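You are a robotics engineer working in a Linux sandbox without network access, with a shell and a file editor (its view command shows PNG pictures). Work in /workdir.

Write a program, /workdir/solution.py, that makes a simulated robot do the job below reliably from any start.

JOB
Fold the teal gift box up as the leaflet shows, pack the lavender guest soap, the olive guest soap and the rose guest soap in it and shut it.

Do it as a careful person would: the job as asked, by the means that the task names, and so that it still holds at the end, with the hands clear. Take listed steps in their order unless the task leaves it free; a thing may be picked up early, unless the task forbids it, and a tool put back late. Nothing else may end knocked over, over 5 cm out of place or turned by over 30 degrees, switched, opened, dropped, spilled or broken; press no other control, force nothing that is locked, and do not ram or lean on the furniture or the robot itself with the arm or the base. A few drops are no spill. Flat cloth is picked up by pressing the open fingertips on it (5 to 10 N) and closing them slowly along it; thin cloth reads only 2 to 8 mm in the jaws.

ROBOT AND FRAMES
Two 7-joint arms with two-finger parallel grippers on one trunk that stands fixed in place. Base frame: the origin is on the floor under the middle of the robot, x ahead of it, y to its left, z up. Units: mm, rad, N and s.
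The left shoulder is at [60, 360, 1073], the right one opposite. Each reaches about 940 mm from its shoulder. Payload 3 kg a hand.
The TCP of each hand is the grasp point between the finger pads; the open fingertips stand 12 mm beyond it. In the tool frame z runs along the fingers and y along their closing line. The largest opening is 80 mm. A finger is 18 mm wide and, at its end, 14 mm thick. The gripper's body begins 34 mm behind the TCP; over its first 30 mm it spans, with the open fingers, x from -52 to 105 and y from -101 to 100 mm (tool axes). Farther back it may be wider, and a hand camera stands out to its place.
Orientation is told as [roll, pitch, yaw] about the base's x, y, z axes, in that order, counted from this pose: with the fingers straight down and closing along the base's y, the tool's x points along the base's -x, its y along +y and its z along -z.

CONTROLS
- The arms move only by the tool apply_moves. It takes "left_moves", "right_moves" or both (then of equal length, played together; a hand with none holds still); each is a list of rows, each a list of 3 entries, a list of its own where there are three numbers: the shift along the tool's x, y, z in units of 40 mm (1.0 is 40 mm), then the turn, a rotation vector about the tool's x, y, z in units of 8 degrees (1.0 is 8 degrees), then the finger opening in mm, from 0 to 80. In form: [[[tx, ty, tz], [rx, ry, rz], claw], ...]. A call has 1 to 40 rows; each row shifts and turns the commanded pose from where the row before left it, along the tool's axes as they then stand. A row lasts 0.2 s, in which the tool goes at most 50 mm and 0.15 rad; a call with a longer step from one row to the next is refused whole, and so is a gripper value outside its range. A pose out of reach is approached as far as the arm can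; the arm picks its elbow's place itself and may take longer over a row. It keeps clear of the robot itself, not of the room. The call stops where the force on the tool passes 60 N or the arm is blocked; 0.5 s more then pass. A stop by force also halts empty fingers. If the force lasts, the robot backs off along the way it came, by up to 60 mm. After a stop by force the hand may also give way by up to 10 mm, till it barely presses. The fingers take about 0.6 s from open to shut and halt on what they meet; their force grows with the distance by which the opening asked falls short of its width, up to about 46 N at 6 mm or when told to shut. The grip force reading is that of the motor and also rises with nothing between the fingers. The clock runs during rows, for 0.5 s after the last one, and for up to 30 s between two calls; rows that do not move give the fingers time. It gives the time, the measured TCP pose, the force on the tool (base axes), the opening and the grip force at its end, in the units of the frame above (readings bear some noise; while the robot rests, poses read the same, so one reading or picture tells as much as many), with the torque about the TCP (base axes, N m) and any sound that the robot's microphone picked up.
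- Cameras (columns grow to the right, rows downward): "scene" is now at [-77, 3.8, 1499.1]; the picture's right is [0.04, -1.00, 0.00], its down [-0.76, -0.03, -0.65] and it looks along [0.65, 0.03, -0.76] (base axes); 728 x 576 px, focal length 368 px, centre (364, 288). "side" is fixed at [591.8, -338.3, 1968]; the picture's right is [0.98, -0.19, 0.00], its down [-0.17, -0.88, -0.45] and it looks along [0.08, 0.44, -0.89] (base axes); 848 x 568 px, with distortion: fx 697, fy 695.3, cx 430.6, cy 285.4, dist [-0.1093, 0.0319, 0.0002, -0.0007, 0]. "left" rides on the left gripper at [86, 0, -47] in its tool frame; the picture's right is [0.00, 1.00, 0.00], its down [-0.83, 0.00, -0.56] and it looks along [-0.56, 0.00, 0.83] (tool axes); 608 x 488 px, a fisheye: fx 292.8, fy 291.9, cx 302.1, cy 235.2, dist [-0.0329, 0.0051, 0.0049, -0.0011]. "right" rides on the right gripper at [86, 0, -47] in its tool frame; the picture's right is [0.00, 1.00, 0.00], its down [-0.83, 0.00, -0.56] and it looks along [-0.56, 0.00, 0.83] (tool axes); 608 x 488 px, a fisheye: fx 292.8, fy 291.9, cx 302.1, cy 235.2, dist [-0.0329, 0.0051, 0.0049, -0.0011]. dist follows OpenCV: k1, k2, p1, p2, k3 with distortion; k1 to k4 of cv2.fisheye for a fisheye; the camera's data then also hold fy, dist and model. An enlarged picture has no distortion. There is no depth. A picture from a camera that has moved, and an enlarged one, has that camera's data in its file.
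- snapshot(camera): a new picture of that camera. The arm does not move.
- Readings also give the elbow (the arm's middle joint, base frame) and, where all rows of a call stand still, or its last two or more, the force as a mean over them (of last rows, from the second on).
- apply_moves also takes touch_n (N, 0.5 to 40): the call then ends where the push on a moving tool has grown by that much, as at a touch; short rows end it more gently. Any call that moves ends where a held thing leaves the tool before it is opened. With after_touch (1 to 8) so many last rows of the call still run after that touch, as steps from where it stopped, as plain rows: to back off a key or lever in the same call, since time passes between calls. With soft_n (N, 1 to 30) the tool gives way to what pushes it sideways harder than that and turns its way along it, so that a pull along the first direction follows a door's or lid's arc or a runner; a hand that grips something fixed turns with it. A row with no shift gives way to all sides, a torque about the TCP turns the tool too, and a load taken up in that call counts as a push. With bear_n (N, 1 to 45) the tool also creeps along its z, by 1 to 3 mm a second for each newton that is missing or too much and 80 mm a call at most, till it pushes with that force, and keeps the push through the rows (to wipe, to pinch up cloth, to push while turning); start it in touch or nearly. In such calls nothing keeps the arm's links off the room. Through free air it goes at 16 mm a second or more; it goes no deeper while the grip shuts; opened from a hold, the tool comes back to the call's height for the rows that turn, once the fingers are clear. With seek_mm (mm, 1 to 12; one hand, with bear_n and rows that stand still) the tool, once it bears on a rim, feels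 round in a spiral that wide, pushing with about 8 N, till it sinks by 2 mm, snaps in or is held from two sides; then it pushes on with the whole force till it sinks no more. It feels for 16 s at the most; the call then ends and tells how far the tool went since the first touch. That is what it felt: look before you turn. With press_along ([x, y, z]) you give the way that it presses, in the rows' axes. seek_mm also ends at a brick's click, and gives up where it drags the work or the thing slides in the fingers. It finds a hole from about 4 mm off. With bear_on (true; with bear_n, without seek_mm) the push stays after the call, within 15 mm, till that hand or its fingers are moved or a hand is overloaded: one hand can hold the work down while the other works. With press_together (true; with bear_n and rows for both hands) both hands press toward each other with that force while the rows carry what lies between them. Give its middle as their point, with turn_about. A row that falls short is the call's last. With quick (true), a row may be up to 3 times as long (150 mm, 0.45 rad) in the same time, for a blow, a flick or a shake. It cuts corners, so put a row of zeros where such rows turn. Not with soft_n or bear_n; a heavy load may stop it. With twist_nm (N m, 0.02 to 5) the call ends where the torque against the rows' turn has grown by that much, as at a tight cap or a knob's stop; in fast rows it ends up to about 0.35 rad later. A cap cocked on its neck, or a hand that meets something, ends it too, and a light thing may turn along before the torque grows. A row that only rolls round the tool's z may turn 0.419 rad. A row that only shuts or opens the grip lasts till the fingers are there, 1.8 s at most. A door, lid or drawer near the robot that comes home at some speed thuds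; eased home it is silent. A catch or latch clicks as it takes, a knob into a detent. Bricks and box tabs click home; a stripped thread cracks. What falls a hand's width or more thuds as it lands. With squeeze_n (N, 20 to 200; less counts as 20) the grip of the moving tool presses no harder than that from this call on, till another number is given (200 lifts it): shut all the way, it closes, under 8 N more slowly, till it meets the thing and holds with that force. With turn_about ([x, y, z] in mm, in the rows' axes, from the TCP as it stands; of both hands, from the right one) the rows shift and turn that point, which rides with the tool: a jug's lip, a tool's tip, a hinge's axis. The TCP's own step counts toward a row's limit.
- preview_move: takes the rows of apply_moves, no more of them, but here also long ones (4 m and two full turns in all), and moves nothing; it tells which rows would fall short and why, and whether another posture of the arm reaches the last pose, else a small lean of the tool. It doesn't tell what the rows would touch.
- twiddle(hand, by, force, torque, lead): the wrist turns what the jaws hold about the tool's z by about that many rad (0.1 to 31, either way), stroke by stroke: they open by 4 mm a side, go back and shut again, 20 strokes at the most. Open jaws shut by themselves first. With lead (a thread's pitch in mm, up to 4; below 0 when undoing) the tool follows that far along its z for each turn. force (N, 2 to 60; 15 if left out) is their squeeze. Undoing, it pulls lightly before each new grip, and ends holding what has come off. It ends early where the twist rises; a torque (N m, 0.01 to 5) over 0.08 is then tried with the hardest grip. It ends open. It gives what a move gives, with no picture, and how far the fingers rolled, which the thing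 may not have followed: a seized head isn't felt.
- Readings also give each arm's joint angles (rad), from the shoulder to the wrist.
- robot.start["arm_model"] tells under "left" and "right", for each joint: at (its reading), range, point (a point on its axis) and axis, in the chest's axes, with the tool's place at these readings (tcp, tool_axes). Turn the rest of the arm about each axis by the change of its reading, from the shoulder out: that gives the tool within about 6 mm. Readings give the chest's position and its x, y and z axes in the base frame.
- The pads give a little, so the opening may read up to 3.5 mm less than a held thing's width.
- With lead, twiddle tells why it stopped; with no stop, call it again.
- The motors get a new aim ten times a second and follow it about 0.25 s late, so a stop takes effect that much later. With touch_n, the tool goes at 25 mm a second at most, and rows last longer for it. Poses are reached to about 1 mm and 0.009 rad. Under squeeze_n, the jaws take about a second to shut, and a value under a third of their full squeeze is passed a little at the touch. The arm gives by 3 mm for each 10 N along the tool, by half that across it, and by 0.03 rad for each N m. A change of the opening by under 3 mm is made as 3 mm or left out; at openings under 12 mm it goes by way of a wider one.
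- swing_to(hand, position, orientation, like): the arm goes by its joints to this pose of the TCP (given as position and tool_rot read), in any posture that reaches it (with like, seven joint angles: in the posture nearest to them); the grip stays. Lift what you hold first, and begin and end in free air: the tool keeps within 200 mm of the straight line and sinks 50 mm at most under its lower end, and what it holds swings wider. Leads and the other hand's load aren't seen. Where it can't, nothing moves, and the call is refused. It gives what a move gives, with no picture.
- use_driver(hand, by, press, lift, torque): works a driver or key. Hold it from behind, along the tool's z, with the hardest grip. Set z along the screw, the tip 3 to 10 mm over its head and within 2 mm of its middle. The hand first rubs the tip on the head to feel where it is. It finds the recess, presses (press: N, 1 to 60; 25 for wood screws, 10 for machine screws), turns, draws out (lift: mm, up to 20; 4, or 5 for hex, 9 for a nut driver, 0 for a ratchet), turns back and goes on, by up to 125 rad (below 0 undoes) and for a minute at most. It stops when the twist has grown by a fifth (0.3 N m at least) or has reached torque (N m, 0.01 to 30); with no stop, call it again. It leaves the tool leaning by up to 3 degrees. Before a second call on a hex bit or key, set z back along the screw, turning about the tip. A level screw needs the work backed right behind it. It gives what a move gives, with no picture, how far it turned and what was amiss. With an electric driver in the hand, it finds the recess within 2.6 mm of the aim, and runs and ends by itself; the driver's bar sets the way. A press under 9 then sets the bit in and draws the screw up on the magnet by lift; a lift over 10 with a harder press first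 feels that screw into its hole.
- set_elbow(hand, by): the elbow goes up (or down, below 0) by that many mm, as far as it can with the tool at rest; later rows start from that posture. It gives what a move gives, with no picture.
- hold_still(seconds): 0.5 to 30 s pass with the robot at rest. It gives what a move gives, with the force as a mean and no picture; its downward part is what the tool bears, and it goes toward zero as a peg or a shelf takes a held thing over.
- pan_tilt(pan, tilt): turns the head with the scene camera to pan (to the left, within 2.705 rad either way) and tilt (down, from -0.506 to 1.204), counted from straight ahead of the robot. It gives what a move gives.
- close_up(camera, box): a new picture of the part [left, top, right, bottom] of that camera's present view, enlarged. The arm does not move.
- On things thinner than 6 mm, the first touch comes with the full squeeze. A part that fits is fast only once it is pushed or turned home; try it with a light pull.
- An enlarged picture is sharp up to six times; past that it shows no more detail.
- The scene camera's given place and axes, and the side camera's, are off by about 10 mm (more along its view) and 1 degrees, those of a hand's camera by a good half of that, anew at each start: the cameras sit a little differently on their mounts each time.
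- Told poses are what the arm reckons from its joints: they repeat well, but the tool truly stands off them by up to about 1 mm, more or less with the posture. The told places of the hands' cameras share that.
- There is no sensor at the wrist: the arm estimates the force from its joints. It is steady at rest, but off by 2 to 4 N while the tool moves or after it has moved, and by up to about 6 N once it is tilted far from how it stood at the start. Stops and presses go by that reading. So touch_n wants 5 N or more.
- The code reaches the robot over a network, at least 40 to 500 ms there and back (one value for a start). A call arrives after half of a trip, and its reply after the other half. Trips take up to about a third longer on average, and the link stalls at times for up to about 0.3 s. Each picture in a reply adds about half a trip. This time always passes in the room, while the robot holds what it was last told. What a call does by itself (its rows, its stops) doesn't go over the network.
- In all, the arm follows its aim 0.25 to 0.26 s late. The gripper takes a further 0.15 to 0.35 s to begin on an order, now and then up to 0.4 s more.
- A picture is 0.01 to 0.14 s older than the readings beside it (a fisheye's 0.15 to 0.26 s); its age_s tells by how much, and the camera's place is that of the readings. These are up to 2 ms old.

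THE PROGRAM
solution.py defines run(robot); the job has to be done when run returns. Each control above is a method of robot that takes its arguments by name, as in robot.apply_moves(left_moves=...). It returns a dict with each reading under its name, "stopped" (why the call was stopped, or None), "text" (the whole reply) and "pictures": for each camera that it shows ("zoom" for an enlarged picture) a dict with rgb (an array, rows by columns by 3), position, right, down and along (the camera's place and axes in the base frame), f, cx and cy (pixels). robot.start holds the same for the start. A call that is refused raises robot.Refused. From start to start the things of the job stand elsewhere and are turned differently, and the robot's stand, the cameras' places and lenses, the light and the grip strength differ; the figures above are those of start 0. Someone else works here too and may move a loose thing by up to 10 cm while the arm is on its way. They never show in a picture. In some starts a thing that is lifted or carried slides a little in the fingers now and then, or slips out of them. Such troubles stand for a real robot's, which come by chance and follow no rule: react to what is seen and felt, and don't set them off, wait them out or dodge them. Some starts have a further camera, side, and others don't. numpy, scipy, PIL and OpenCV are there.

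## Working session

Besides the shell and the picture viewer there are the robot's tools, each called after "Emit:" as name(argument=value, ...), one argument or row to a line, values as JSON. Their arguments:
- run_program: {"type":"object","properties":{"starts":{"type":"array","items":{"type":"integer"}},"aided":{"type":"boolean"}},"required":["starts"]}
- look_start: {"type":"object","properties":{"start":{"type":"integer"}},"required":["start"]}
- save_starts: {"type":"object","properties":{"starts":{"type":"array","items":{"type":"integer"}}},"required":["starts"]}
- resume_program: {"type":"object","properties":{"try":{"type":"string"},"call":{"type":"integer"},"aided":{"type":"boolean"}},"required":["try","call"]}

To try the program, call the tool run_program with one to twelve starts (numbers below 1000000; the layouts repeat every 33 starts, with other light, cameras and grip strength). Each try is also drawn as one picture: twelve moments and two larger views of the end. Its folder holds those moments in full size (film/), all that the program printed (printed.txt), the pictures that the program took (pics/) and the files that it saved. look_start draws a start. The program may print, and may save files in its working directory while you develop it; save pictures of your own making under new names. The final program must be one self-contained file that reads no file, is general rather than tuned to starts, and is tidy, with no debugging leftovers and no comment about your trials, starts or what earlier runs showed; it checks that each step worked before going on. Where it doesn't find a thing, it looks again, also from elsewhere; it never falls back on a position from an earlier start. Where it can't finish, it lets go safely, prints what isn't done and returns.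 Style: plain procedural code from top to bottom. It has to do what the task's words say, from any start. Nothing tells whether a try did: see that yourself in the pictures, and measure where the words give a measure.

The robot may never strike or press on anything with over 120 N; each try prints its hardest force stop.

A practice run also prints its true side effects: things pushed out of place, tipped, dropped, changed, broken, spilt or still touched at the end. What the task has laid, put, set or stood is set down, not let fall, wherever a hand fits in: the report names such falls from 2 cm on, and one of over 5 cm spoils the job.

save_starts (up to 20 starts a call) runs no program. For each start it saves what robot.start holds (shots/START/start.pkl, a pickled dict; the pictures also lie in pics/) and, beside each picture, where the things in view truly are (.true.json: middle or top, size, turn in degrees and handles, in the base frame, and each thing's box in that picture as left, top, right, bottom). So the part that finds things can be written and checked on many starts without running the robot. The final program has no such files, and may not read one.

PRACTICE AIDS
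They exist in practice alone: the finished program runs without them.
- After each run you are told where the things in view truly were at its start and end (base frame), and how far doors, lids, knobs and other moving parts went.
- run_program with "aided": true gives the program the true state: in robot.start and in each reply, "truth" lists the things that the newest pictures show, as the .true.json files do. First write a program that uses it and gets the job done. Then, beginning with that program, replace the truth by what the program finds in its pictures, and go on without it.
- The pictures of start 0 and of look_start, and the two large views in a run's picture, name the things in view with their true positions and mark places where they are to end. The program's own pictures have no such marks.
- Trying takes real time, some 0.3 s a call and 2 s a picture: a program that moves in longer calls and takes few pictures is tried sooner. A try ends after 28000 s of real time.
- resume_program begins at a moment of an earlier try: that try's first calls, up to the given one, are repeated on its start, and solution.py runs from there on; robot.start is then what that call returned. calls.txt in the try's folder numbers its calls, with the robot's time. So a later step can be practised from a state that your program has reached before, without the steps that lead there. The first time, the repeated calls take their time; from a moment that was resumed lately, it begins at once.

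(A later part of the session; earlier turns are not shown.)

```bash
cd /workdir && cat src/p1_base.py src/p3_table.py
```

```text
"""Folds the teal gift box as its leaflet shows, packs the three guest soaps in it and shuts it.

Lengths are in mm and angles in degrees. The box's frame has its origin under the middle of the
box's floor, with x along the long side, y toward the lid and z up.
"""
from functools import partial
from itertools import product
from types import SimpleNamespace

import cv2
import numpy as np
from scipy.optimize import least_squares
from scipy.spatial.transform import Rotation

HANDS = ("left", "right")
SHOULDER = {"left": np.array([60.0, 360.0]), "right": np.array([60.0, -360.0])}
PARK = {"left": (350.0, 480.0, 1060.0), "right": (345.0, -280.0, 1110.0)}
PARKED_ELBOW = {"left": 55, "right": 0}
ELBOW_OUT = {"left": 42, "right": 18}  # leaves room between the wrists where both hands work on the box
UP = np.array([0.0, 0.0, 1.0])
TIP = (0.0, 0.0, 12.0)  # between the fingertips, in the tool's frame
FINGER_HALF_WIDTH = 8.7
FINGER_THICKNESS = 13.0
TOUCH_GAP = 0.6  # how far the hand gives way after it has stopped at a touch

S = SimpleNamespace()  # the robot, its last readings and what is known of the things


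class Stuck(Exception):
    """A step cannot go on."""


# ---------------------------------------------------------------- geometry

def cos(angle):
    return np.cos(np.radians(angle))


def sin(angle):
    return np.sin(np.radians(angle))


def toward(heading):
    return np.stack([cos(heading), sin(heading), np.zeros_like(heading)], -1)


def heading_of(vector):
    return np.degrees(np.arctan2(vector[..., 1], vector[..., 0]))


def wrap(angle, period=360):
    return (angle + period / 2) % period - period / 2


def length(vector):
    return np.linalg.norm(vector, axis=-1)


def frame(place=(0, 0, 0), turn=(0, 0, 0)):
    matrix = np.eye(4)
    matrix[:3, :3] = Rotation.from_rotvec(np.radians(turn)).as_matrix()
    matrix[:3, 3] = place
    return matrix


def turned_about(point, turn):
    return frame(point, turn) @ frame(-np.asarray(point))


def turn_of(matrix):
    return np.degrees(Rotation.from_matrix(matrix[:3, :3]).as_rotvec())


def carried(matrix, points):
    return np.asarray(points) @ matrix[:3, :3].T + matrix[:3, 3]


# ---------------------------------------------------------------- the box

CARD = 3.0
BACK_CREASE = np.array([0.0, 61.7, 1.5])
LID_CREASE = np.array([0.0, 61.7, 49.5])  # with the back wall up
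FRONT = -58.0  # y of the middle of the finished front wall
RIM = 51.0
BACK_BEND = 42.5  # the angle that the back wall springs back to from square
KEPT_BEND = 0.58  # the part of a deep bend that stays when the card springs back
BALANCE = np.array([0.0, 46.0, 0.0])  # the flat blank's centre of mass
SIDES = {"left": -1, "right": 1}


def make_panels():
    """Each panel's parent, a point of its crease, the way it points and its outline, all as laid flat."""
    def whole(half):
        return half + [(-x, y) for x, y in reversed(half)]

    panels = {
        "floor": (None, (0, 0), (0, 1), whole([(96.5, -61.6), (96.5, 61.7)])),
        "front wall": ("floor", (0, -61.6), (0, -1), whole([(96.5, -109.6), (96.5, -61.6)])),
        "wall top": ("front wall", (0, -109.6), (0, -1), whole([(93.8, -116.4), (93.8, -109.6)])),
        "inner wall": ("wall top", (0, -116.4), (0, -1),
                       whole([(35, -162.2), (38, -165), (68, -165), (71, -162.2), (91, -162.2), (93.8, -116.4)])),
        "back wall": ("floor", (0, 61.7), (0, 1), whole([(96.5, 61.7), (96.5, 109.7)])),
        "lid": ("back wall", (0, 109.7), (0, 1), whole([(92, 109.7), (92, 222.7)])),
        "flap": ("lid", (0, 222.7), (0, 1), whole([(87, 222.7), (75, 262.7)])),
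    }
    for side, s in SIDES.items():
        for part, parent, crease, out, outline in (
                ("side", "floor", (96.5, 0), (1, 0), [(96.5, -58.2), (144.4, -58.2), (144.4, 58.2), (96.5, 58.2)]),
                ("front ear", f"{side} side", (120, -58.2), (0, -1),
                 [(99.5, -58.2), (99.5, -117.8), (132.6, -117.8), (142.5, -98), (142.5, -58.2)]),
                ("back ear", f"{side} side", (120, 58.2), (0, 1),
                 [(142.5, 58.2), (142.5, 94), (132.6, 114), (99.5, 114), (99.5, 58.2)]),
                ("wing", "lid", (92, 180), (1, 0),
                 [(92, 115), (103, 119), (118, 135), (129, 154), (132, 165), (132, 200.5), (92, 216.5)])):
            panels[f"{side} {part}"] = (parent, (s * crease[0], crease[1]), (s * out[0], out[1]),
                                        [(s * x, y) for x, y in outline[::s]])
    return panels


PANELS = make_panels()


def ground_frame():
    """The box's frame as it would be with the floor on the table."""
    return frame((S.box["x"], S.box["y"], S.box["z"]), (0, 0, S.box["yaw"]))


def tray_frame():
    """The frame of the box's floor. Tipped by 0 the box stands on its floor, and by 1 it rests on its back wall."""
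    return ground_frame() @ turned_about(BACK_CREASE, (-S.box["tipped"] * S.box["back wall"], 0, 0))


def box_faces():
    """Both faces of each panel in the base frame, anticlockwise as seen from outside."""
    placed = {None: tray_frame()}
    faces = []
    for name, (parent, crease, out, outline) in PANELS.items():
        placed[name] = placed[parent] @ turned_about((*crease, CARD / 2), S.box[name] * np.cross((*out, 0), UP))
        under = np.pad(np.array(outline, float), ((0, 0), (0, 1)))
        faces += [carried(placed[name], under + CARD * UP), carried(placed[name], under[::-1])]
    return faces


# ---------------------------------------------------------------- moving

def tool(hand):
    matrix = frame(S.read[hand + "_position"] - S.height_error[hand] * UP)
    matrix[:3, :3] = Rotation.from_euler("xyz", S.read[hand + "_tool_rot"]).as_matrix() * [-1, 1, -1]
    return matrix


def where(hand, corner=TIP):
    """Where a corner of the hand is, in the box's frame."""
    return carried(np.linalg.inv(ground_frame()) @ tool(hand), corner)


def attitude(heading, lean=(0, 0)):
    """Tool axes with the fingers down, the camera toward the heading and the wrist leant toward x and y."""
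    z = -np.array([*np.tan(np.radians(lean)), 1.0])
    z /= length(z)
    y = np.cross(z, toward(heading))
    y /= length(y)
    return np.column_stack([np.cross(y, z), y, z])


def spot(point, axes, opening, corner=TIP, within=None):
    """A waypoint that puts a corner of the hand on a point of the box's frame, or of the frame given."""
    matrix = frame(np.asarray(point) - axes @ corner)
    matrix[:3, :3] = axes
    return (ground_frame() if within is None else within) @ matrix, opening


def shifted(hand, shift=(0, 0, 0), opening=None):
    """A waypoint at a shift, along the box's axes, from where the hand is aimed."""
    return frame(ground_frame()[:3, :3] @ shift) @ S.aim[hand], S.opening[hand] if opening is None else opening


def play(paths, **options):
    """Runs one row for each waypoint of each hand's path, and tells whether the hands got to the end."""
    moves = {}
    for hand, path in paths.items():
        rows = moves[hand + "_moves"] = []
        for pose, opening in path:
            step = np.linalg.inv(S.aim[hand]) @ pose
            rows.append([(step[:3, 3] / 40).tolist(), (turn_of(step) / 8).tolist(), float(opening)])
            S.aim[hand], S.opening[hand] = pose, opening
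    S.read = S.robot.apply_moves(**moves, **options)
    S.clicks += str(S.read.get("heard", "")).count("click")
    arrived = not S.read["stopped"]
    for hand in paths:
        force = length(S.read[hand + "_ft_force"])
        miss = np.linalg.inv(tool(hand)) @ S.aim[hand]
        arrived = arrived and length(miss[:3, 3]) < 5 + 0.35 * force and length(turn_of(miss)) < 5
        # Under a load the tool stands off its aim, and the next rows count from the aim.
        if not arrived or force < 5 or "bear_n" in options:
            S.aim[hand] = tool(hand)
    return arrived


def move(hand, *waypoints, step=35, **options):
    """Goes straight from waypoint to waypoint, and tells whether the hand got to the end."""
    path, last = [], S.aim[hand]
    for pose, opening in waypoints:
        leg = np.linalg.inv(last) @ pose
        shift, turn = leg[:3, 3], turn_of(leg)
        rows = int(max(length(shift) / step, length(turn) / 8)) + 1
        path += [(last @ frame(shift * k / rows, turn * k / rows), opening) for k in range(1, rows + 1)]
        last = pose
    return all(play({hand: path[k:k + 40]}, **options) for k in range(0, len(path), 40))


def go(hand, *waypoints, **options):
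    """A move that has to get to its end. A small miss is made up for."""
    arrived = move(hand, *waypoints, **options)
    if not arrived and not S.read["stopped"] and length((tool(hand) - waypoints[-1][0])[:3, 3]) < 12:
        arrived = move(hand, waypoints[-1], **options)
    if not arrived:
        raise Stuck(f"the {hand} hand did not get where it was sent ({S.read['stopped'] or 'it fell short'})")


def grip(hand, opening, **options):
    """Opens or shuts the fingers and gives the opening that they came to."""
    move(hand, shifted(hand, opening=opening), **options)
    return S.read[hand + "_gripper_width"]


def touch_down(hand, depth, step=1.5):
    if move(hand, shifted(hand, -depth * UP), step=step, touch_n=6) or not S.read["stopped"]:
        raise Stuck(f"the {hand} hand felt nothing under it")


def bear(hand, force, along=-UP, **options):
    """Presses along a direction of the box's frame."""
    along = tool(hand)[:3, :3].T @ ground_frame()[:3, :3] @ along
    play({hand: [shifted(hand)] * 6}, bear_n=force, press_along=along.tolist(), **options)


def wait(seconds):
    S.read = S.robot.hold_still(seconds=seconds)


def rise(hand, height):
    """Lifts the fingertips to a height over the table, first easing off what they press on."""
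    if length(S.read[hand + "_ft_force"]) > 8:
        move(hand, shifted(hand, 20 * UP), step=8)
        S.aim[hand] = tool(hand)
    if where(hand)[2] < height - 5:
        move(hand, shifted(hand, (height - where(hand)[2]) * UP), step=20)


def wrist_turn(hand, pose):
    """How far the wrist is turned from the middle of its range."""
    return wrap(heading_of(pose[:3, 0]) - heading_of(SHOULDER[hand] - pose[:2, 3]) - 45 * SIDES[hand])


def clear_height():
    return max(100, np.vstack(box_faces())[:, 2].max() - S.box["z"] + 50)


def posture(hand, pose, swivel):
    """Joint angles, in rad, that put the tool at a pose with the elbow swung outward by an angle."""
    model, side = S.arm_model[hand], SIDES[hand]

    def misses(angles):
        link, joints = frame(S.read["chest position"]), []
        for point, axis, turn in zip(model["point"], np.array(model["axis"]), np.degrees(angles - model["at"])):
            joints.append(carried(link, point))
            link = link @ turned_about(point, turn * axis)
        elbow, wrist = joints[3] - joints[0], joints[4] - joints[0]
        out = np.cross(wrist, UP)
        swung = np.degrees(np.arctan2(side * elbow @ out, elbow @ np.cross(out, wrist) / length(wrist)))
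        askew = link[:3, :3] @ np.transpose(model["tool_axes"]) - pose[:3, :3]
        return [*(carried(link, model["tcp"]) - pose[:3, 3]), *(100 * askew.ravel()), swung - swivel]

    bearing = side * heading_of(pose[:2, 3] - SHOULDER[hand])
    guess = [bearing - 1.6 * swivel, 45, 1.5 * swivel, 120, -1.5 * swivel, 55, -side * wrist_turn(hand, pose) - 45]
    angles = least_squares(misses, np.radians(guess), max_nfev=40).x
    if swivel and angles[1] < 0:  # the shoulder's three joints give the same posture in two ways
        angles[:3] = angles[:3] * [1, -1, 1] + [np.pi, 0, np.pi]
    middle = np.mean(model["range"], 1)
    return middle + wrap(angles - middle, 2 * np.pi)


def swing(hand, pose, swivel=0):
    """Goes through free air by the joints, and tells whether the robot found a way."""
    orientation = Rotation.from_matrix(pose[:3, :3] * [-1, 1, -1]).as_euler("xyz")
    try:
        S.read = S.robot.swing_to(hand=hand, position=pose[:3, 3].tolist(), orientation=orientation.tolist(),
                                  like=posture(hand, pose, swivel).tolist())
    except S.robot.Refused:
        return False
    S.aim[hand] = tool(hand)
    return True


def is_parked(hand):
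    return length(tool(hand)[:3, 3] - PARK[hand]) < 10


def travel(hand, waypoint, height=None, elbow_out=True):
    """Goes up, across and down to a waypoint, with the wrist turning the way that its joint allows."""
    height, (end, opening) = height or clear_height(), waypoint
    over = frame(max(0, S.box["z"] + height - carried(end, TIP)[2]) * UP) @ end
    way = over[:3, 3] - PARK[hand]
    if is_parked(hand) and length(way) > 10:
        move(hand, (frame(0.4 * way) @ S.aim[hand], opening), step=45)
        swing(hand, frame(-0.08 * way) @ over, ELBOW_OUT[hand] * elbow_out)
    rise(hand, height)
    start = S.aim[hand]
    turn = wrist_turn(hand, end) - wrist_turn(hand, start)
    turn += wrap(heading_of(end[:3, 0]) - heading_of(start[:3, 0]) - turn)
    halfway = frame((over[:3, 3] - start[:3, 3]) / 2) @ turned_about(start[:3, 3], turn / 2 * UP) @ start
    go(hand, *[(pose, opening) for pose in ([halfway] if abs(turn) > 120 else []) + [over, end]])


def park(*hands):
    """Takes the arms out of the scene camera's view of the work."""
    hands = [hand for hand in hands if not is_parked(hand)]
    for hand in hands:
        rise(hand, clear_height() + 20)
    for hand in hands:
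        pose, opening = spot(PARK[hand], attitude(180), S.opening[hand], (0, 0, 0), np.eye(4))
        swing(hand, frame(0.4 * (tool(hand)[:3, 3] - PARK[hand])) @ pose, PARKED_ELBOW[hand])
        travel(hand, (pose, opening))


# ---------------------------------------------------------------- room on the table

CELL = 5
MAP_CORNER = np.array([100, -800])
MAP_SIZE = (220, 360)
BOARD_BORDER = 50  # the soaps' board, which looks much like the table, reaches this far beyond them
FRICTION_RADIUS = 150
REACH_PER_DEGREE = 3.2  # what the fingertips gain in reach when the wrist leans back
# Points on the blank's edge to push at, with the heading into the card.
PUSH_POINTS = [(144.4, -35, 180), (144.4, 35, 180), (142.5, -80, 180), (142.5, 78, 180), (132, 183, 180),
               (0, -162.2, 90), (53, -165, 90), (0, 262.7, 270), (58, 262.7, 270)]

# What each stage needs: the box's yaw against the arms' line of approach, and points of the box's plan
# that have to be free, to lie on the table, and to be within reach of each wrist.
BLANK = [(91, -165), (140, -112), (144, -40), (144, 35), (140, 110), (132, 200), (75, 263), (0, 263), (0, -165),
         (50, -80), (50, 0), (50, 90), (50, 180)]
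ON_THE_WAY = {"room": BLANK, "support": [(60, 46), (35, -5), (35, 100)]}
FOR_WALLS = {"yaw": -90, "room": BLANK + [(180, -90), (180, 0), (180, 90), (70, -200)],
             "support": [(50, -38), (96, 0), (96, 220)],
             "left": [(-50, 98), (-165, 90), (-150, -63)], "right": [(65, 0), (150, 90), (150, -63), (60, -185)]}
TRAY = [(98, -63), (98, -20), (98, 25), (98, 70), (98, 115), (129, 155), (132, 200), (75, 263), (25, 263),
        (0, 150), (0, 30), (0, -63), (50, -63)]
FOR_WINGS = {"yaw": 90, "tipped": 1, "room": TRAY + [(170, 182), (60, 300)], "support": [(96, -30), (85, 215)],
             "left": [(0, 70), (150, 182), (40, 143)], "right": [(-108, 195), (-150, 182), (-60, 290)]}
FOR_LID = {"yaw": 0, "tipped": 0, "room": TRAY + [(40, -110), (0, 300)], "support": [(70, -62), (70, 200)],
           "left": [(45, 0), (-45, 0), (0, 330)], "right": [(45, 0), (-45, 0), (0, -200)]}


def distance_from(mask, pitch=CELL):
    return cv2.distanceTransform((~mask).astype(np.uint8), cv2.DIST_L2, 5) * pitch


def broad_parts(mask, width):
    return cv2.morphologyEx(mask.astype(np.uint8), cv2.MORPH_OPEN, np.ones((width, width)))


def map_table():
    """Maps how far each place lies inside the table's edge, and how far from the other things on it."""
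    cells = MAP_CORNER + CELL * np.indices(MAP_SIZE).T
    pixels = project(S.scene, np.insert(cells.astype(float), 2, S.box["z"], -1))
    from_box = distance_from(sample(silhouette(S.scene, box_faces()), pixels, 0) > 0.5)
    colour = np.log(cv2.blur(sample(S.scene.rgb, pixels, 0), (3, 3)) + 1)
    colour -= np.median(colour[(from_box > 15) & (from_box < 60)], 0)
    shade = colour.mean(-1)
    bare = (length(colour - shade[..., None]) < 0.12) & (shade > -0.35) | (from_box < 15)
    labels = cv2.connectedComponents(broad_parts(bare, 13), connectivity=4)[1]
    top = ((labels == np.median(labels[from_box == 0])) & (from_box > 50)).astype(np.uint8)
    top = cv2.fillConvexPoly(top, cv2.convexHull(cv2.findNonZero(top)), 1) > 0
    S.inside = distance_from(~top) - distance_from(top)
    S.room = distance_from(broad_parts((S.inside > 20) & ~bare, 6) > 0)


def mapped(table_map, points):
    cells = np.clip((points - MAP_CORNER) / CELL + 0.5, 0, np.array(MAP_SIZE) - 1).astype(int)
    return table_map[cells[..., 1], cells[..., 0]]


def box_place():
    return np.array([S.box["x"], S.box["y"], S.box["yaw"]])


def laid(places, points):
    """Where points of the box's plan lie on the table, for each of its places (x, y, yaw)."""
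    x, y, yaw = np.moveaxis(places, -1, 0)[..., None]
    a, b = np.asarray(points).T
    return np.stack([x + a * cos(yaw) - b * sin(yaw), y + a * sin(yaw) + b * cos(yaw)], -1)


def mirrored(points):
    return points + [(-x, y) for x, y in points]


def reach_margin(hand, points):
    distance = length(points - SHOULDER[hand])
    return np.minimum(np.minimum(790 - distance, distance - 300), points[..., 0] - 290)


def table_margin(places, needs):
    """By how many mm each place gives the room and the support that a stage of the work needs."""
    room = mapped(S.room, laid(places, mirrored(needs["room"]))).min(-1) - BOARD_BORDER
    return np.minimum(room, mapped(S.inside, laid(places, mirrored(needs["support"]))).min(-1) - 10)


def merit(places, needs):
    """How well each place suits a stage of the work: about its least margin in mm."""
    margins = [table_margin(places, needs), np.full(places.shape[:-1], 50)]
    margins += [reach_margin(hand, laid(places, needs[hand])).min(-1) for hand in HANDS]
    between_arms = np.mean([heading_of(places[..., :2] - SHOULDER[hand]) for hand in HANDS], 0)
    askew = wrap(places[..., 2] - between_arms - needs["yaw"])
    return -8 * np.logaddexp.reduce(-np.array(margins) / 8) - (askew / 8) ** 2


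def best_place(needs, slid=True):
    """The best place for a stage of the work, with a straight way free if the box is to be slid there."""
    places = np.mgrid[380:860:10, -250:500:10, -20:51:5].reshape(3, -1).T + [0, 0, needs["yaw"]]
    merits = merit(places, needs)
    way = places - box_place()
    way[:, 2] = wrap(way[:, 2])
    for part in (0.2, 0.4, 0.6, 0.8) if slid else ():
        room = mapped(S.room, laid(box_place() + part * way, mirrored(TRAY))).min(-1)
        merits += np.minimum(0, room - BOARD_BORDER - 10)
    return places[np.argmax(merits - length(way) / 100)].astype(float)


def push_result(contact, heading, distance):
    """How a push on a point of the flat blank shifts and turns it, in the box's frame."""
    arm = np.append(contact, 0) - BALANCE
    spin = np.cross(arm, toward(heading)) / FRICTION_RADIUS ** 2
    travel_of_middle = distance / length(toward(heading) + np.cross(spin, arm))
    turn = np.degrees(spin * travel_of_middle)
    result = frame(travel_of_middle * toward(heading + turn[2] / 2)) @ turned_about(BALANCE, turn)
    return np.append(result[:2, 3], turn[2])


def plan_push(goal):
    """The first of the few pushes that bring the flat blank nearest to a place, or None if none would help."""
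    pushes = [(contact, inward, inward + slant, distance, lean)
              for x, y, normal in PUSH_POINTS for contact, inward in (((x, y), normal), ((-x, y), 180 - normal))
              for slant, distance, lean in product((-20, 0, 20), (12, 25, 45, 75, 110), (0, 16))]
    contacts, inwards, _, _, leans = map(np.array, zip(*pushes))
    fingers = contacts - 25 * toward(inwards)[:, :2]
    wrists = fingers + REACH_PER_DEGREE * leans[:, None] * toward(inwards)[:, :2]
    halves, results = (np.array([push_result(contact, heading, part * distance)
                                 for contact, _, heading, distance, _ in pushes]) for part in (0.5, 1))

    def after(places, changes):
        return np.dstack([laid(places, changes[:, :2]), places[:, 2:] + changes[:, 2]])

    def remaining(places):
        off = places - goal
        return np.hypot(length(off[..., :2]), 2.6 * wrap(off[..., 2]))

    def risk(margin):
        return np.maximum(0, 30 - margin) ** 2 / 20

    places, spent, firsts = box_place()[None], np.zeros(1), None
    best = (remaining(places[0]) + min(150, risk(merit(places[0], FOR_WALLS))), None)
    for _ in range(7):
        ends = after(places, results)
        margin = np.minimum(table_margin(ends, ON_THE_WAY), table_margin(after(places, halves), ON_THE_WAY))
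        margin = np.minimum(margin, mapped(S.room, laid(places, fingers)) - BOARD_BORDER)
        starts = laid(places, wrists)
        strokes = np.array([starts, starts + ends[..., :2] - places[:, None, :2]])
        reaches = np.array([reach_margin(hand, strokes).min(0) for hand in HANDS])
        too_far = reaches.max(0) < (10 if firsts is None else 25)
        if firsts is None:
            pushes = [(HANDS[k], *push) for k, push in zip(reaches[:, 0].argmax(0), pushes)]
        costs = (spent[:, None] + 5 + leans + risk(margin) + 1000 * too_far).ravel()
        ends = ends.reshape(-1, 3)
        order = np.argsort(costs + remaining(ends))[:3000]
        order = order[np.sort(np.unique(np.round(ends[order] / [14, 14, 5]), axis=0, return_index=True)[1])][:100]
        firsts = order if firsts is None else firsts[order // len(pushes)]
        places, spent = ends[order], costs[order]
        best = min(best, (spent[0] + remaining(places)[0], pushes[firsts[0]]), key=lambda plan: plan[0])
    return best[1]
```

```bash
cd /workdir && cat src/p4_look.py src/p5_walls.py
```

```text
# ---------------------------------------------------------------- finding the box

def mount_unknowns(camera):
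    return [(S.mount[camera], k, 10 if k < 3 else 1) for k in range(6)]


def box_field(view):
    """A view's tealness, with allowance for a warm colour cast on the box."""
    colours = view.rgb[(silhouette(view, box_faces()) > 0) & (tealness(view.rgb, 1.3) > 5)]
    if len(colours) < 2000:
        return tealness(view.rgb)
    red, green, blue = np.median(colours, 0)
    return tealness(view.rgb, min(TEAL_RATIO, 0.75 * (green + blue) / 2 / (red + 1)))


def fit_box(view, unknowns, reach):
    return fit(view, box_field(view), box_faces, unknowns, reach)


def box_close_up():
    return close_up(np.vstack(box_faces()), 60)


def view_from_above(hand, point, aside=0, turn=0, height=185):
    """A view of a point on the table from the hand's camera."""
    out = point[:2] - SHOULDER[hand]
    heading = heading_of(out) + 180
    out = out + (85 * toward(heading + turn) + aside * toward(heading + 90))[:2]
    place = SHOULDER[hand] + out * np.clip(length(out), 330, 740) / length(out)
    above = spot((*place, S.box["z"] + height), attitude(heading + turn), 80, within=np.eye(4))
    travel(hand, above, elbow_out=False)
    return snapshot(hand)


def views_of_the_table():
    """One view after another, for as long as something is not found."""
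    S.scene = snapshot("scene")
    yield S.scene
    for hand, x, y in (("right", 560, -200), ("left", 650, 50), ("left", 600, 350)):
        yield view_from_above(hand, np.array([x, y]), height=230)
        park(hand)


def read_creases(view, panels):
    """Finds how far these panels are folded, up to the angles given, and gives the share of the outline seen."""
    teal = box_field(view) > 0
    for name, most in 3 * list(panels.items()):
        scores = {}
        for S.box[name] in np.linspace(0, most, 19):
            scores[S.box[name]] = overlap(view, box_faces(), teal) + S.box[name] / 20000
        S.box[name] = max(scores, key=scores.get)
    return fit_box(view, place_unknowns(S.box) + [(S.box, name, 1) for name in panels], 8)


def expect(angles):
    """Notes how far panels are about to be folded, for the next look to check."""
    S.box.update(angles)
    S.unchecked.update(angles)


def half_folded():
    return {name: angle / 2 for name, angle in S.unchecked.items() if name in PANELS}


def match_box():
    """Tries the box as expected, a little out of place and half folded. Gives the best share seen and that box."""
    park(*HANDS)
    before, view, trials = dict(S.box), box_close_up(), []
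    panels = {name: angle for name, angle in S.unchecked.items() if name in PANELS}
    stances = (0, 1) if "tipped" in S.unchecked else [S.box["tipped"]]
    for shape, tipped, reach in product(({}, half_folded()), stances, (5, 30)):
        S.box.update({**before, **shape}, tipped=tipped)
        fit_box(view, place_unknowns(S.box), reach)
        trials.append((read_creases(view, panels) - 0.03 * bool(shape), dict(S.box)))
    S.box.update(before)
    return best_of(trials)


def look():
    """Finds where the box is now, and how far the panels that were last worked on are folded."""
    if 0 < S.box["back wall"] < BACK_BEND + 3 and not S.box["tipped"]:
        S.unchecked.setdefault("back wall", BACK_BEND)  # it sags under the open lid's weight
    before, sprung = dict(S.box), {**S.box, **half_folded()}
    trials = [(0.65, None), match_box()]
    if best_of(trials)[0] < 0.78:
        loose = {name: before[name] for name in PANELS if before[name] not in (0, 90)}
        if before["tipped"]:
            loose.pop("back wall", None)
        if before["back wall"]:
            loose["tipped"] = 1
        S.unchecked = {**loose, **S.unchecked}
        trials.append(match_box())
        for view in views_of_the_table():
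            for shape in (before, sprung):
                S.box.update(shape)
                trials += [match_box()] if search_box(view, True) else []
            if best_of(trials)[1]:
                break
    found = best_of(trials)[1]
    S.box.update(found or before)
    if not found:
        raise Stuck("the box is not to be seen as it should be")
    S.unchecked = {}


def box_has_moved():
    """Whether the box has left its known place, as far as that shows with an arm over it."""
    view = box_close_up()
    field = box_field(view)
    astray = (field > 0) & (silhouette(view, box_faces()) == 0)
    return astray.sum() > 0.05 * (field > 0).sum() and match_outline(view, field, box_faces, 4)[1] < 0.3


def align_scene_camera():
    """Corrects the scene camera's place so that it shows the box where the left hand's camera did."""
    park(*HANDS)
    view = box_close_up()
    fit_box(view, mount_unknowns("scene")[3:], 45)
    return fit_box(view, mount_unknowns("scene"), 10) > 0.6


def survey():
    """Finds the flat blank, feels the table's height, and uses the blank to correct the cameras' places."""
    S.mount = {camera: np.zeros(6) for camera in ("scene", *HANDS)}
    for hand in HANDS:
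        out = tool(hand)[:2, 3] - SHOULDER[hand]
        go(hand, (frame((*(out * (340 / length(out) - 1)), 0)) @ tool(hand), 80))
    park(*HANDS)
    if not any(search_box(view, view.camera != "scene") for view in views_of_the_table()):
        raise Stuck("the flat box is nowhere to be seen")
    park(*HANDS)
    first_view = box_close_up()
    fit_box(first_view, place_unknowns(S.box) + [(S.box, "z", 50)], 15)
    middle = carried(ground_frame(), BALANCE)
    travel("left", spot(middle + 70 * UP, attitude(180), 0, within=np.eye(4)))
    touch_down("left", 120, step=4)
    rise("left", where("left")[2] + 8)
    touch_down("left", 30, step=1)
    S.box["z"] += where("left")[2] - CARD - TOUCH_GAP

    views = [view_from_above("left", middle, aside, turn) for aside, turn in ((100, 50), (-100, 50), (0, -110))]
    fit_box(views[2], place_unknowns(S.box), 45)
    for width in np.geomspace(25, 3, 8):
        matches = [match_outline(view, box_field(view), box_faces, width) for view in views]
        adjust(place_unknowns(S.box) + mount_unknowns("left"), [misses for misses, _ in matches], width / 3)
    if (min(share for _, share in matches) < 0.5 or not align_scene_camera()
            or match_outline(first_view, box_field(first_view), box_faces, 8)[1] < 0.6):
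        raise Stuck("the views of the flat box do not agree")
    map_table()


# ---------------------------------------------------------------- folding the walls

EDGE_GIVE = 2  # how far the card's edge yields to the fingertips


def sag(point):
    """How far the card may hang down at a point of the box's frame, by how far that lies beyond the table."""
    overhang = -mapped(S.inside, carried(ground_frame(), point)[:2])
    return np.interp(overhang, [20, 80], [0, 6])


def leading_corner(axes, out, opening=0):
    """The edge of the fingertips that leads when they move against the direction out."""
    across = -np.round(axes.T @ out)[:2] * [FINGER_HALF_WIDTH, FINGER_THICKNESS + opening / 2]
    return (*across, TIP[2])


def come_down(hand, point, axes, gap, corner=TIP, least_sag=0):
    """Lowers the shut fingers beside the card to just clear of the table, and tells whether they felt it."""
    travel(hand, spot(point + 8 * UP, axes, 0, corner))
    on_table = not move(hand, shifted(hand, -13 * UP), step=1, touch_n=5)
    if not on_table:
        gap -= max(least_sag, sag(point))
    elif where(hand, corner)[2] > 5:
        raise Stuck("the fingers came down on something")
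    else:
        S.height_error[hand] += where(hand, corner)[2] - TOUCH_GAP
        S.aim[hand] = tool(hand)
    move(hand, spot(point + (TOUCH_GAP + gap) * UP, axes, 0, corner))
    return on_table


def push_blank(hand, contact, inward, heading, distance, lean):
    """Pushes the flat blank along the table by its edge."""
    facing = 180 + 55 * SIDES[hand] - S.box["yaw"]
    axes = attitude(facing + wrap(inward - facing, 180), lean * toward(inward)[:2])
    edge, corner = np.append(contact, 0), leading_corner(axes, -toward(inward))
    gap, path = 1.3, []
    on_table = come_down(hand, edge - 14 * toward(inward), axes, gap, corner)
    for part in np.linspace(0, 1, 9):
        x, y, turn = push_result(contact, heading, part * distance)
        pushed = frame((x, y, 0), turn * UP)
        height = TOUCH_GAP + gap - (0 if on_table else sag(carried(pushed, edge)))
        path.append(spot(edge + height * UP, axes, 0, corner, ground_frame() @ pushed))
    move(hand, *path, step=5, touch_n=10)
    x, y, turn = push_result(contact, heading, max(0, (where(hand, corner) - edge) @ toward(heading)))
    S.box["x"], S.box["y"] = laid(box_place(), [(x, y)])[0]
    S.box["yaw"] += turn
    move(hand, shifted(hand, 3 * UP - 8 * toward(inward)))


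def place_blank():
    """Pushes the blank to where both hands can work on it, and corrects the cameras' places there."""
    goal = best_place(FOR_WALLS, slid=False)
    good = min(25, merit(goal, FOR_WALLS) - 6)
    for _ in range(16):
        push = plan_push(goal) if merit(box_place(), FOR_WALLS) < good else None
        if push is None:
            break
        push_blank(*push)
        look()
    if merit(box_place(), FOR_WALLS) < good - 25:
        raise Stuck("the flat box is not where both hands reach it")
    middle = carried(ground_frame(), BALANCE)
    if (fit_box(view_from_above("left", middle), place_unknowns(S.box), 10) < 0.5 or not align_scene_camera()
            or fit_box(view_from_above("right", middle), mount_unknowns("right"), 30) < 0.5):
        raise Stuck("the views of the flat box do not agree")


def side_of(hand):
    """The sign of the box's x on this hand's side."""
    return SIDES[hand] if sin(S.box["yaw"]) < 0 else -SIDES[hand]


def other(hand):
    return HANDS[1 - HANDS.index(hand)]


def outward(hand, lean, turn=0):
    """The attitude in which the two hands fit side by side: the camera and the wrist to the outside."""
    return attitude(90 - 90 * side_of(hand) + turn, (side_of(hand) * lean, 0))


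def press_on(hand, point, axes, opening, force, corner=TIP):
    travel(hand, spot(point + 12 * UP, axes, opening, corner))
    touch_down(hand, 20)
    if where(hand, corner)[2] > point[2] + 9:
        raise Stuck(f"the {hand} hand came down on something")
    bear(hand, force, bear_on=True)


def hold_down(hand, x, y, lean, opening, force=25):
    """Presses the card to the table, x from the middle on the hand's own side."""
    press_on(hand, (side_of(hand) * x, y, CARD), outward(hand, lean), opening, force)


def lift_edge(hand, crease, out, width, heading, angle):
    """Presses the fingertips against a flat panel's edge and takes it up, so that it stays off the table.

    Gives how much farther out than expected the edge was felt.
    """
    axes = attitude(heading, -3 * out[:2])
    corner = leading_corner(axes, out)
    for gap, least_sag in ((0.8, 0), (0.6, 4), (0.4, 6)):
        come_down(hand, crease + (width + 6) * out, axes, gap, corner, least_sag)
        bear(hand, 12, -out)
        resistance = S.read[hand + "_ft_force"] @ ground_frame()[:3, :3] @ out
        farther = (where(hand, corner) - crease) @ out - width + EDGE_GIVE
        caught = resistance > 6 and farther > -7
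        if caught:
            # The arc widens a little, so that the pressure eases and the card does not buckle.
            arc = [(width + a / 40) * (sin(a) * UP + cos(a) * out) - width * out for a in range(3, angle + 1, 3)]
            move(hand, *[shifted(hand, shift) for shift in arc], step=4)
        move(hand, spot(crease + (width + 16) * out + 30 * UP, axes, 0, corner), step=12)
        S.aim[hand] = tool(hand)
        if caught:
            return farther
    raise Stuck("the fingers did not catch the card's edge")


def behind_panel(width, angle):
    """How far out from the crease and how high the fingertips stand to push a panel over to this angle."""
    radius = np.interp(angle, [70, 90, 110], [width, width - 8, width - 12])
    out = radius * cos(angle) + CARD / 2 * sin(angle) - np.interp(angle, [0, 70, 130, 170], [3, 0, 0, 6])
    return out, max(2.5, radius * sin(angle) + CARD / 2 * (1 - cos(angle)) - np.interp(angle, [70, 90], [8, 0]))


def fold_panel(hand, name, crease, out, width, headings, lean, angle, seconds):
    """Lifts a flat panel, pushes it well past where it is to stay, and holds it while the crease sets."""
    def at(along, height, part):
        axes = attitude(headings[1], (side_of(hand) * lean * min(1, part), 0))
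        return spot(crease + along * out + height * UP, axes, 0, leading_corner(axes, out))

    out, lies_flat = toward(out), S.box[name] < 15
    expect({name: KEPT_BEND * angle})
    if lies_flat:
        S.edge_error[name] = lift_edge(hand, crease, out, width, headings[0], 45)
    else:
        travel(hand, at(width + 16, 30, 0))
    crease = crease + min(2, S.edge_error.get(name, 0)) * out
    go(hand, at(width + 16, 30, 0), at(width + 8, 2.5, 0))
    move(hand, *[at(*behind_panel(width, a), a / 90) for a in range(10, angle + 1, 5)], step=5, touch_n=16)
    if (where(hand) - crease) @ out > behind_panel(width, angle - 15)[0] + 22:
        raise Stuck(f"the {name} was not pushed far enough")
    wait(seconds)
    rise(hand, 100)
    look()
    if S.box[name] < KEPT_BEND * angle - 20:
        raise Stuck(f"the {name} did not stay folded")


def fold_side(hand):
    hold_down(other(hand), 50, 0, 12, 50, 22)
    out = 90 - 90 * side_of(hand)
    fold_panel(hand, f"{hand} side", (side_of(hand) * 96.5, 0, 0), out, 48, (270, out), 12, 135, 6)


def fold_ear(hand, end, angle):
    """Straddles the side with open fingers and draws the ear at its front (-1) or back (1) end in."""
    side = side_of(hand)

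    def at(a, opening, shift=(0, 0, 0)):
        axes = outward(hand, np.interp(a, [110, 140], [12, 5]), -side * end * np.interp(a, [10, 60], [28, 8]))
        radius = np.interp(a, [90, 91, 120, 170], [46, 28.6, 28.6, 60])
        off = np.interp(a, [130, 160], [1.5, 4.5])
        point = ([100, 58.2, 0] + radius * toward(a + 90) + off * toward(a)) * [side, end, 0]
        point -= axes @ [FINGER_HALF_WIDTH * (1 if a > 90 else -1), opening / 2 * np.sign(axes[1, 1] * end), 0]
        point[2] = np.interp(a, [30, 60, 120, 150], [14, 17, 17, 11])
        return spot(point + shift, axes, opening)

    expect({f"{hand} {'back' if end > 0 else 'front'} ear": KEPT_BEND * angle})
    travel(hand, at(-10, 80, (side * 12, 0, 48)), 100)
    go(hand, at(-10, 80), step=8, touch_n=10)
    move(hand, *[at(a, 80) for a in range(0, 61, 10)], step=5, touch_n=12)
    grip(hand, 40)
    move(hand, *[at(a, 40) for a in range(90, angle + 1, 10)], step=5, touch_n=18)
    if length(tool(hand)[:3, 3] - at(angle, 40)[0][:3, 3]) > 14:
        raise Stuck("the ear was not drawn in far enough")
    if end > 0:
        wait(5)
    move(hand, *[at(a, 40) for a in range(angle, 109, -10)], step=5)
    move(hand, at(80, 80), at(60, 80), step=5)
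    rise(hand, 100)


def fold_ears(hand):
    hold_down(other(hand), 22 if S.box[f"{other(hand)} back ear"] > 45 else 45, 0, 12, 40, 20)
    expect({f"{hand} side": 73})
    fold_ear(hand, 1, 150)
    fold_ear(hand, -1, 130)
    look()


def roll_front():
    """Folds the front wall up and the inner wall over it, and presses the tabs home."""
    hold_down("left", 8, 98, 10, 80)
    crease, out, width = np.array([53, -109.6, 0]), toward(270), 55
    lies_flat = S.box["front wall"] + S.box["wall top"] < 20
    expect({"front wall": 90, "wall top": 90, "inner wall": 90})

    def leading(y, z, lean=0):
        axes = attitude(0, (10, -lean))
        return spot((66, y, z), axes, 44, leading_corner(axes, out, 44))

    def backing(z, lean, opening, slack=0):
        """The outer finger holds the front wall upright while the inner one turns the inner wall down."""
        return spot((66, FRONT - 5 - slack, z), attitude(0, (10, -lean)), opening, (0, max(opening, 10) / 2, TIP[2]))

    arc = [behind_panel(width, a) for a in range(15, 81, 5)]
    sweep = [leading(-61.6 - 72 * cos(a), 73 * sin(a), min(42, a - 35)) for a in range(48, 109, 12)]
    if lies_flat:
        lift_edge("right", crease, out, width, 0, 60)
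    else:
        travel("right", leading(-205, 30))
    go("right", leading(-205, 30), leading(-200, 6), leading(-175, 5), step=8)
    move("right", *[leading(crease[1] - along, height) for along, height in arc], step=5, touch_n=15)
    # The inner finger carries the walls up till the outer one is behind the front wall.
    for _ in range(3):
        move("right", *sweep, backing(39, 35, 36), step=5, touch_n=20)
        if where("right")[1] > -55:
            break
        move("right", *sweep[:-2][::-1], step=10)
    else:
        raise Stuck("the front wall does not come up")
    # An ear that the inner wall has drawn in blocks it, and springs back when the wall is eased.
    for force in (22, 25, 28, 31, 34, 34):
        if move("right", backing(30, 0, 36), step=3, touch_n=force):
            break
        move("right", backing(41, 38, 36, 4), backing(39, 35, 36), step=3, touch_n=30)
    else:
        raise Stuck("the inner wall does not go down over the ears")
    # The robot may stop by itself where the inner wall's edge slides off the finger's pad.
    for _ in range(4):
        if move("right", backing(16, 0, 27), step=3, touch_n=25):
            break
    rise("left", 100)
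    for _ in range(3):
        if move("right", backing(12, -6, 27), backing(15, -6, 27), step=3, touch_n=25):
            break
    else:
        raise Stuck("the inner wall does not go down to the floor")
    # The tabs drag on the floor. Rocking the hand as it squeezes lifts the inner wall and lets them slide.
    for _ in range(6):
        move("right", *[backing(16, lean, 0) for lean in (-6, -6, -6, -6, -3, 0, 3, 6, 6)])
        if S.read["right_gripper_width"] < 10.5:
            break
    if not 5 < S.read["right_gripper_width"] < 16:
        raise Stuck("the fingers did not get the front wall")
    move("right", backing(15, 0, 0))
    press_on("left", (-42, FRONT, RIM + 3), outward("left", 12), 0, 30)
    # With a light squeeze the fingers slide down the front wall and draw the inner wall along.
    grip("right", 0, squeeze_n=20)
    for z in (12, 9, 6, 5, 5, 5, 5):
        if S.clicks < 2:
            move("right", *[backing(z, lean, 0) for lean in (0, -3, -6, -3, 0)])
    grip("right", 30, squeeze_n=200)
    rise("right", 100)
    look()
    if S.clicks < 2 or S.box["front wall"] < 80:
        raise Stuck("the tabs did not click home")
    S.box.update({name: 90 for name in PANELS if name.endswith(("side", "ear", "top", "inner wall", "front wall"))})
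```

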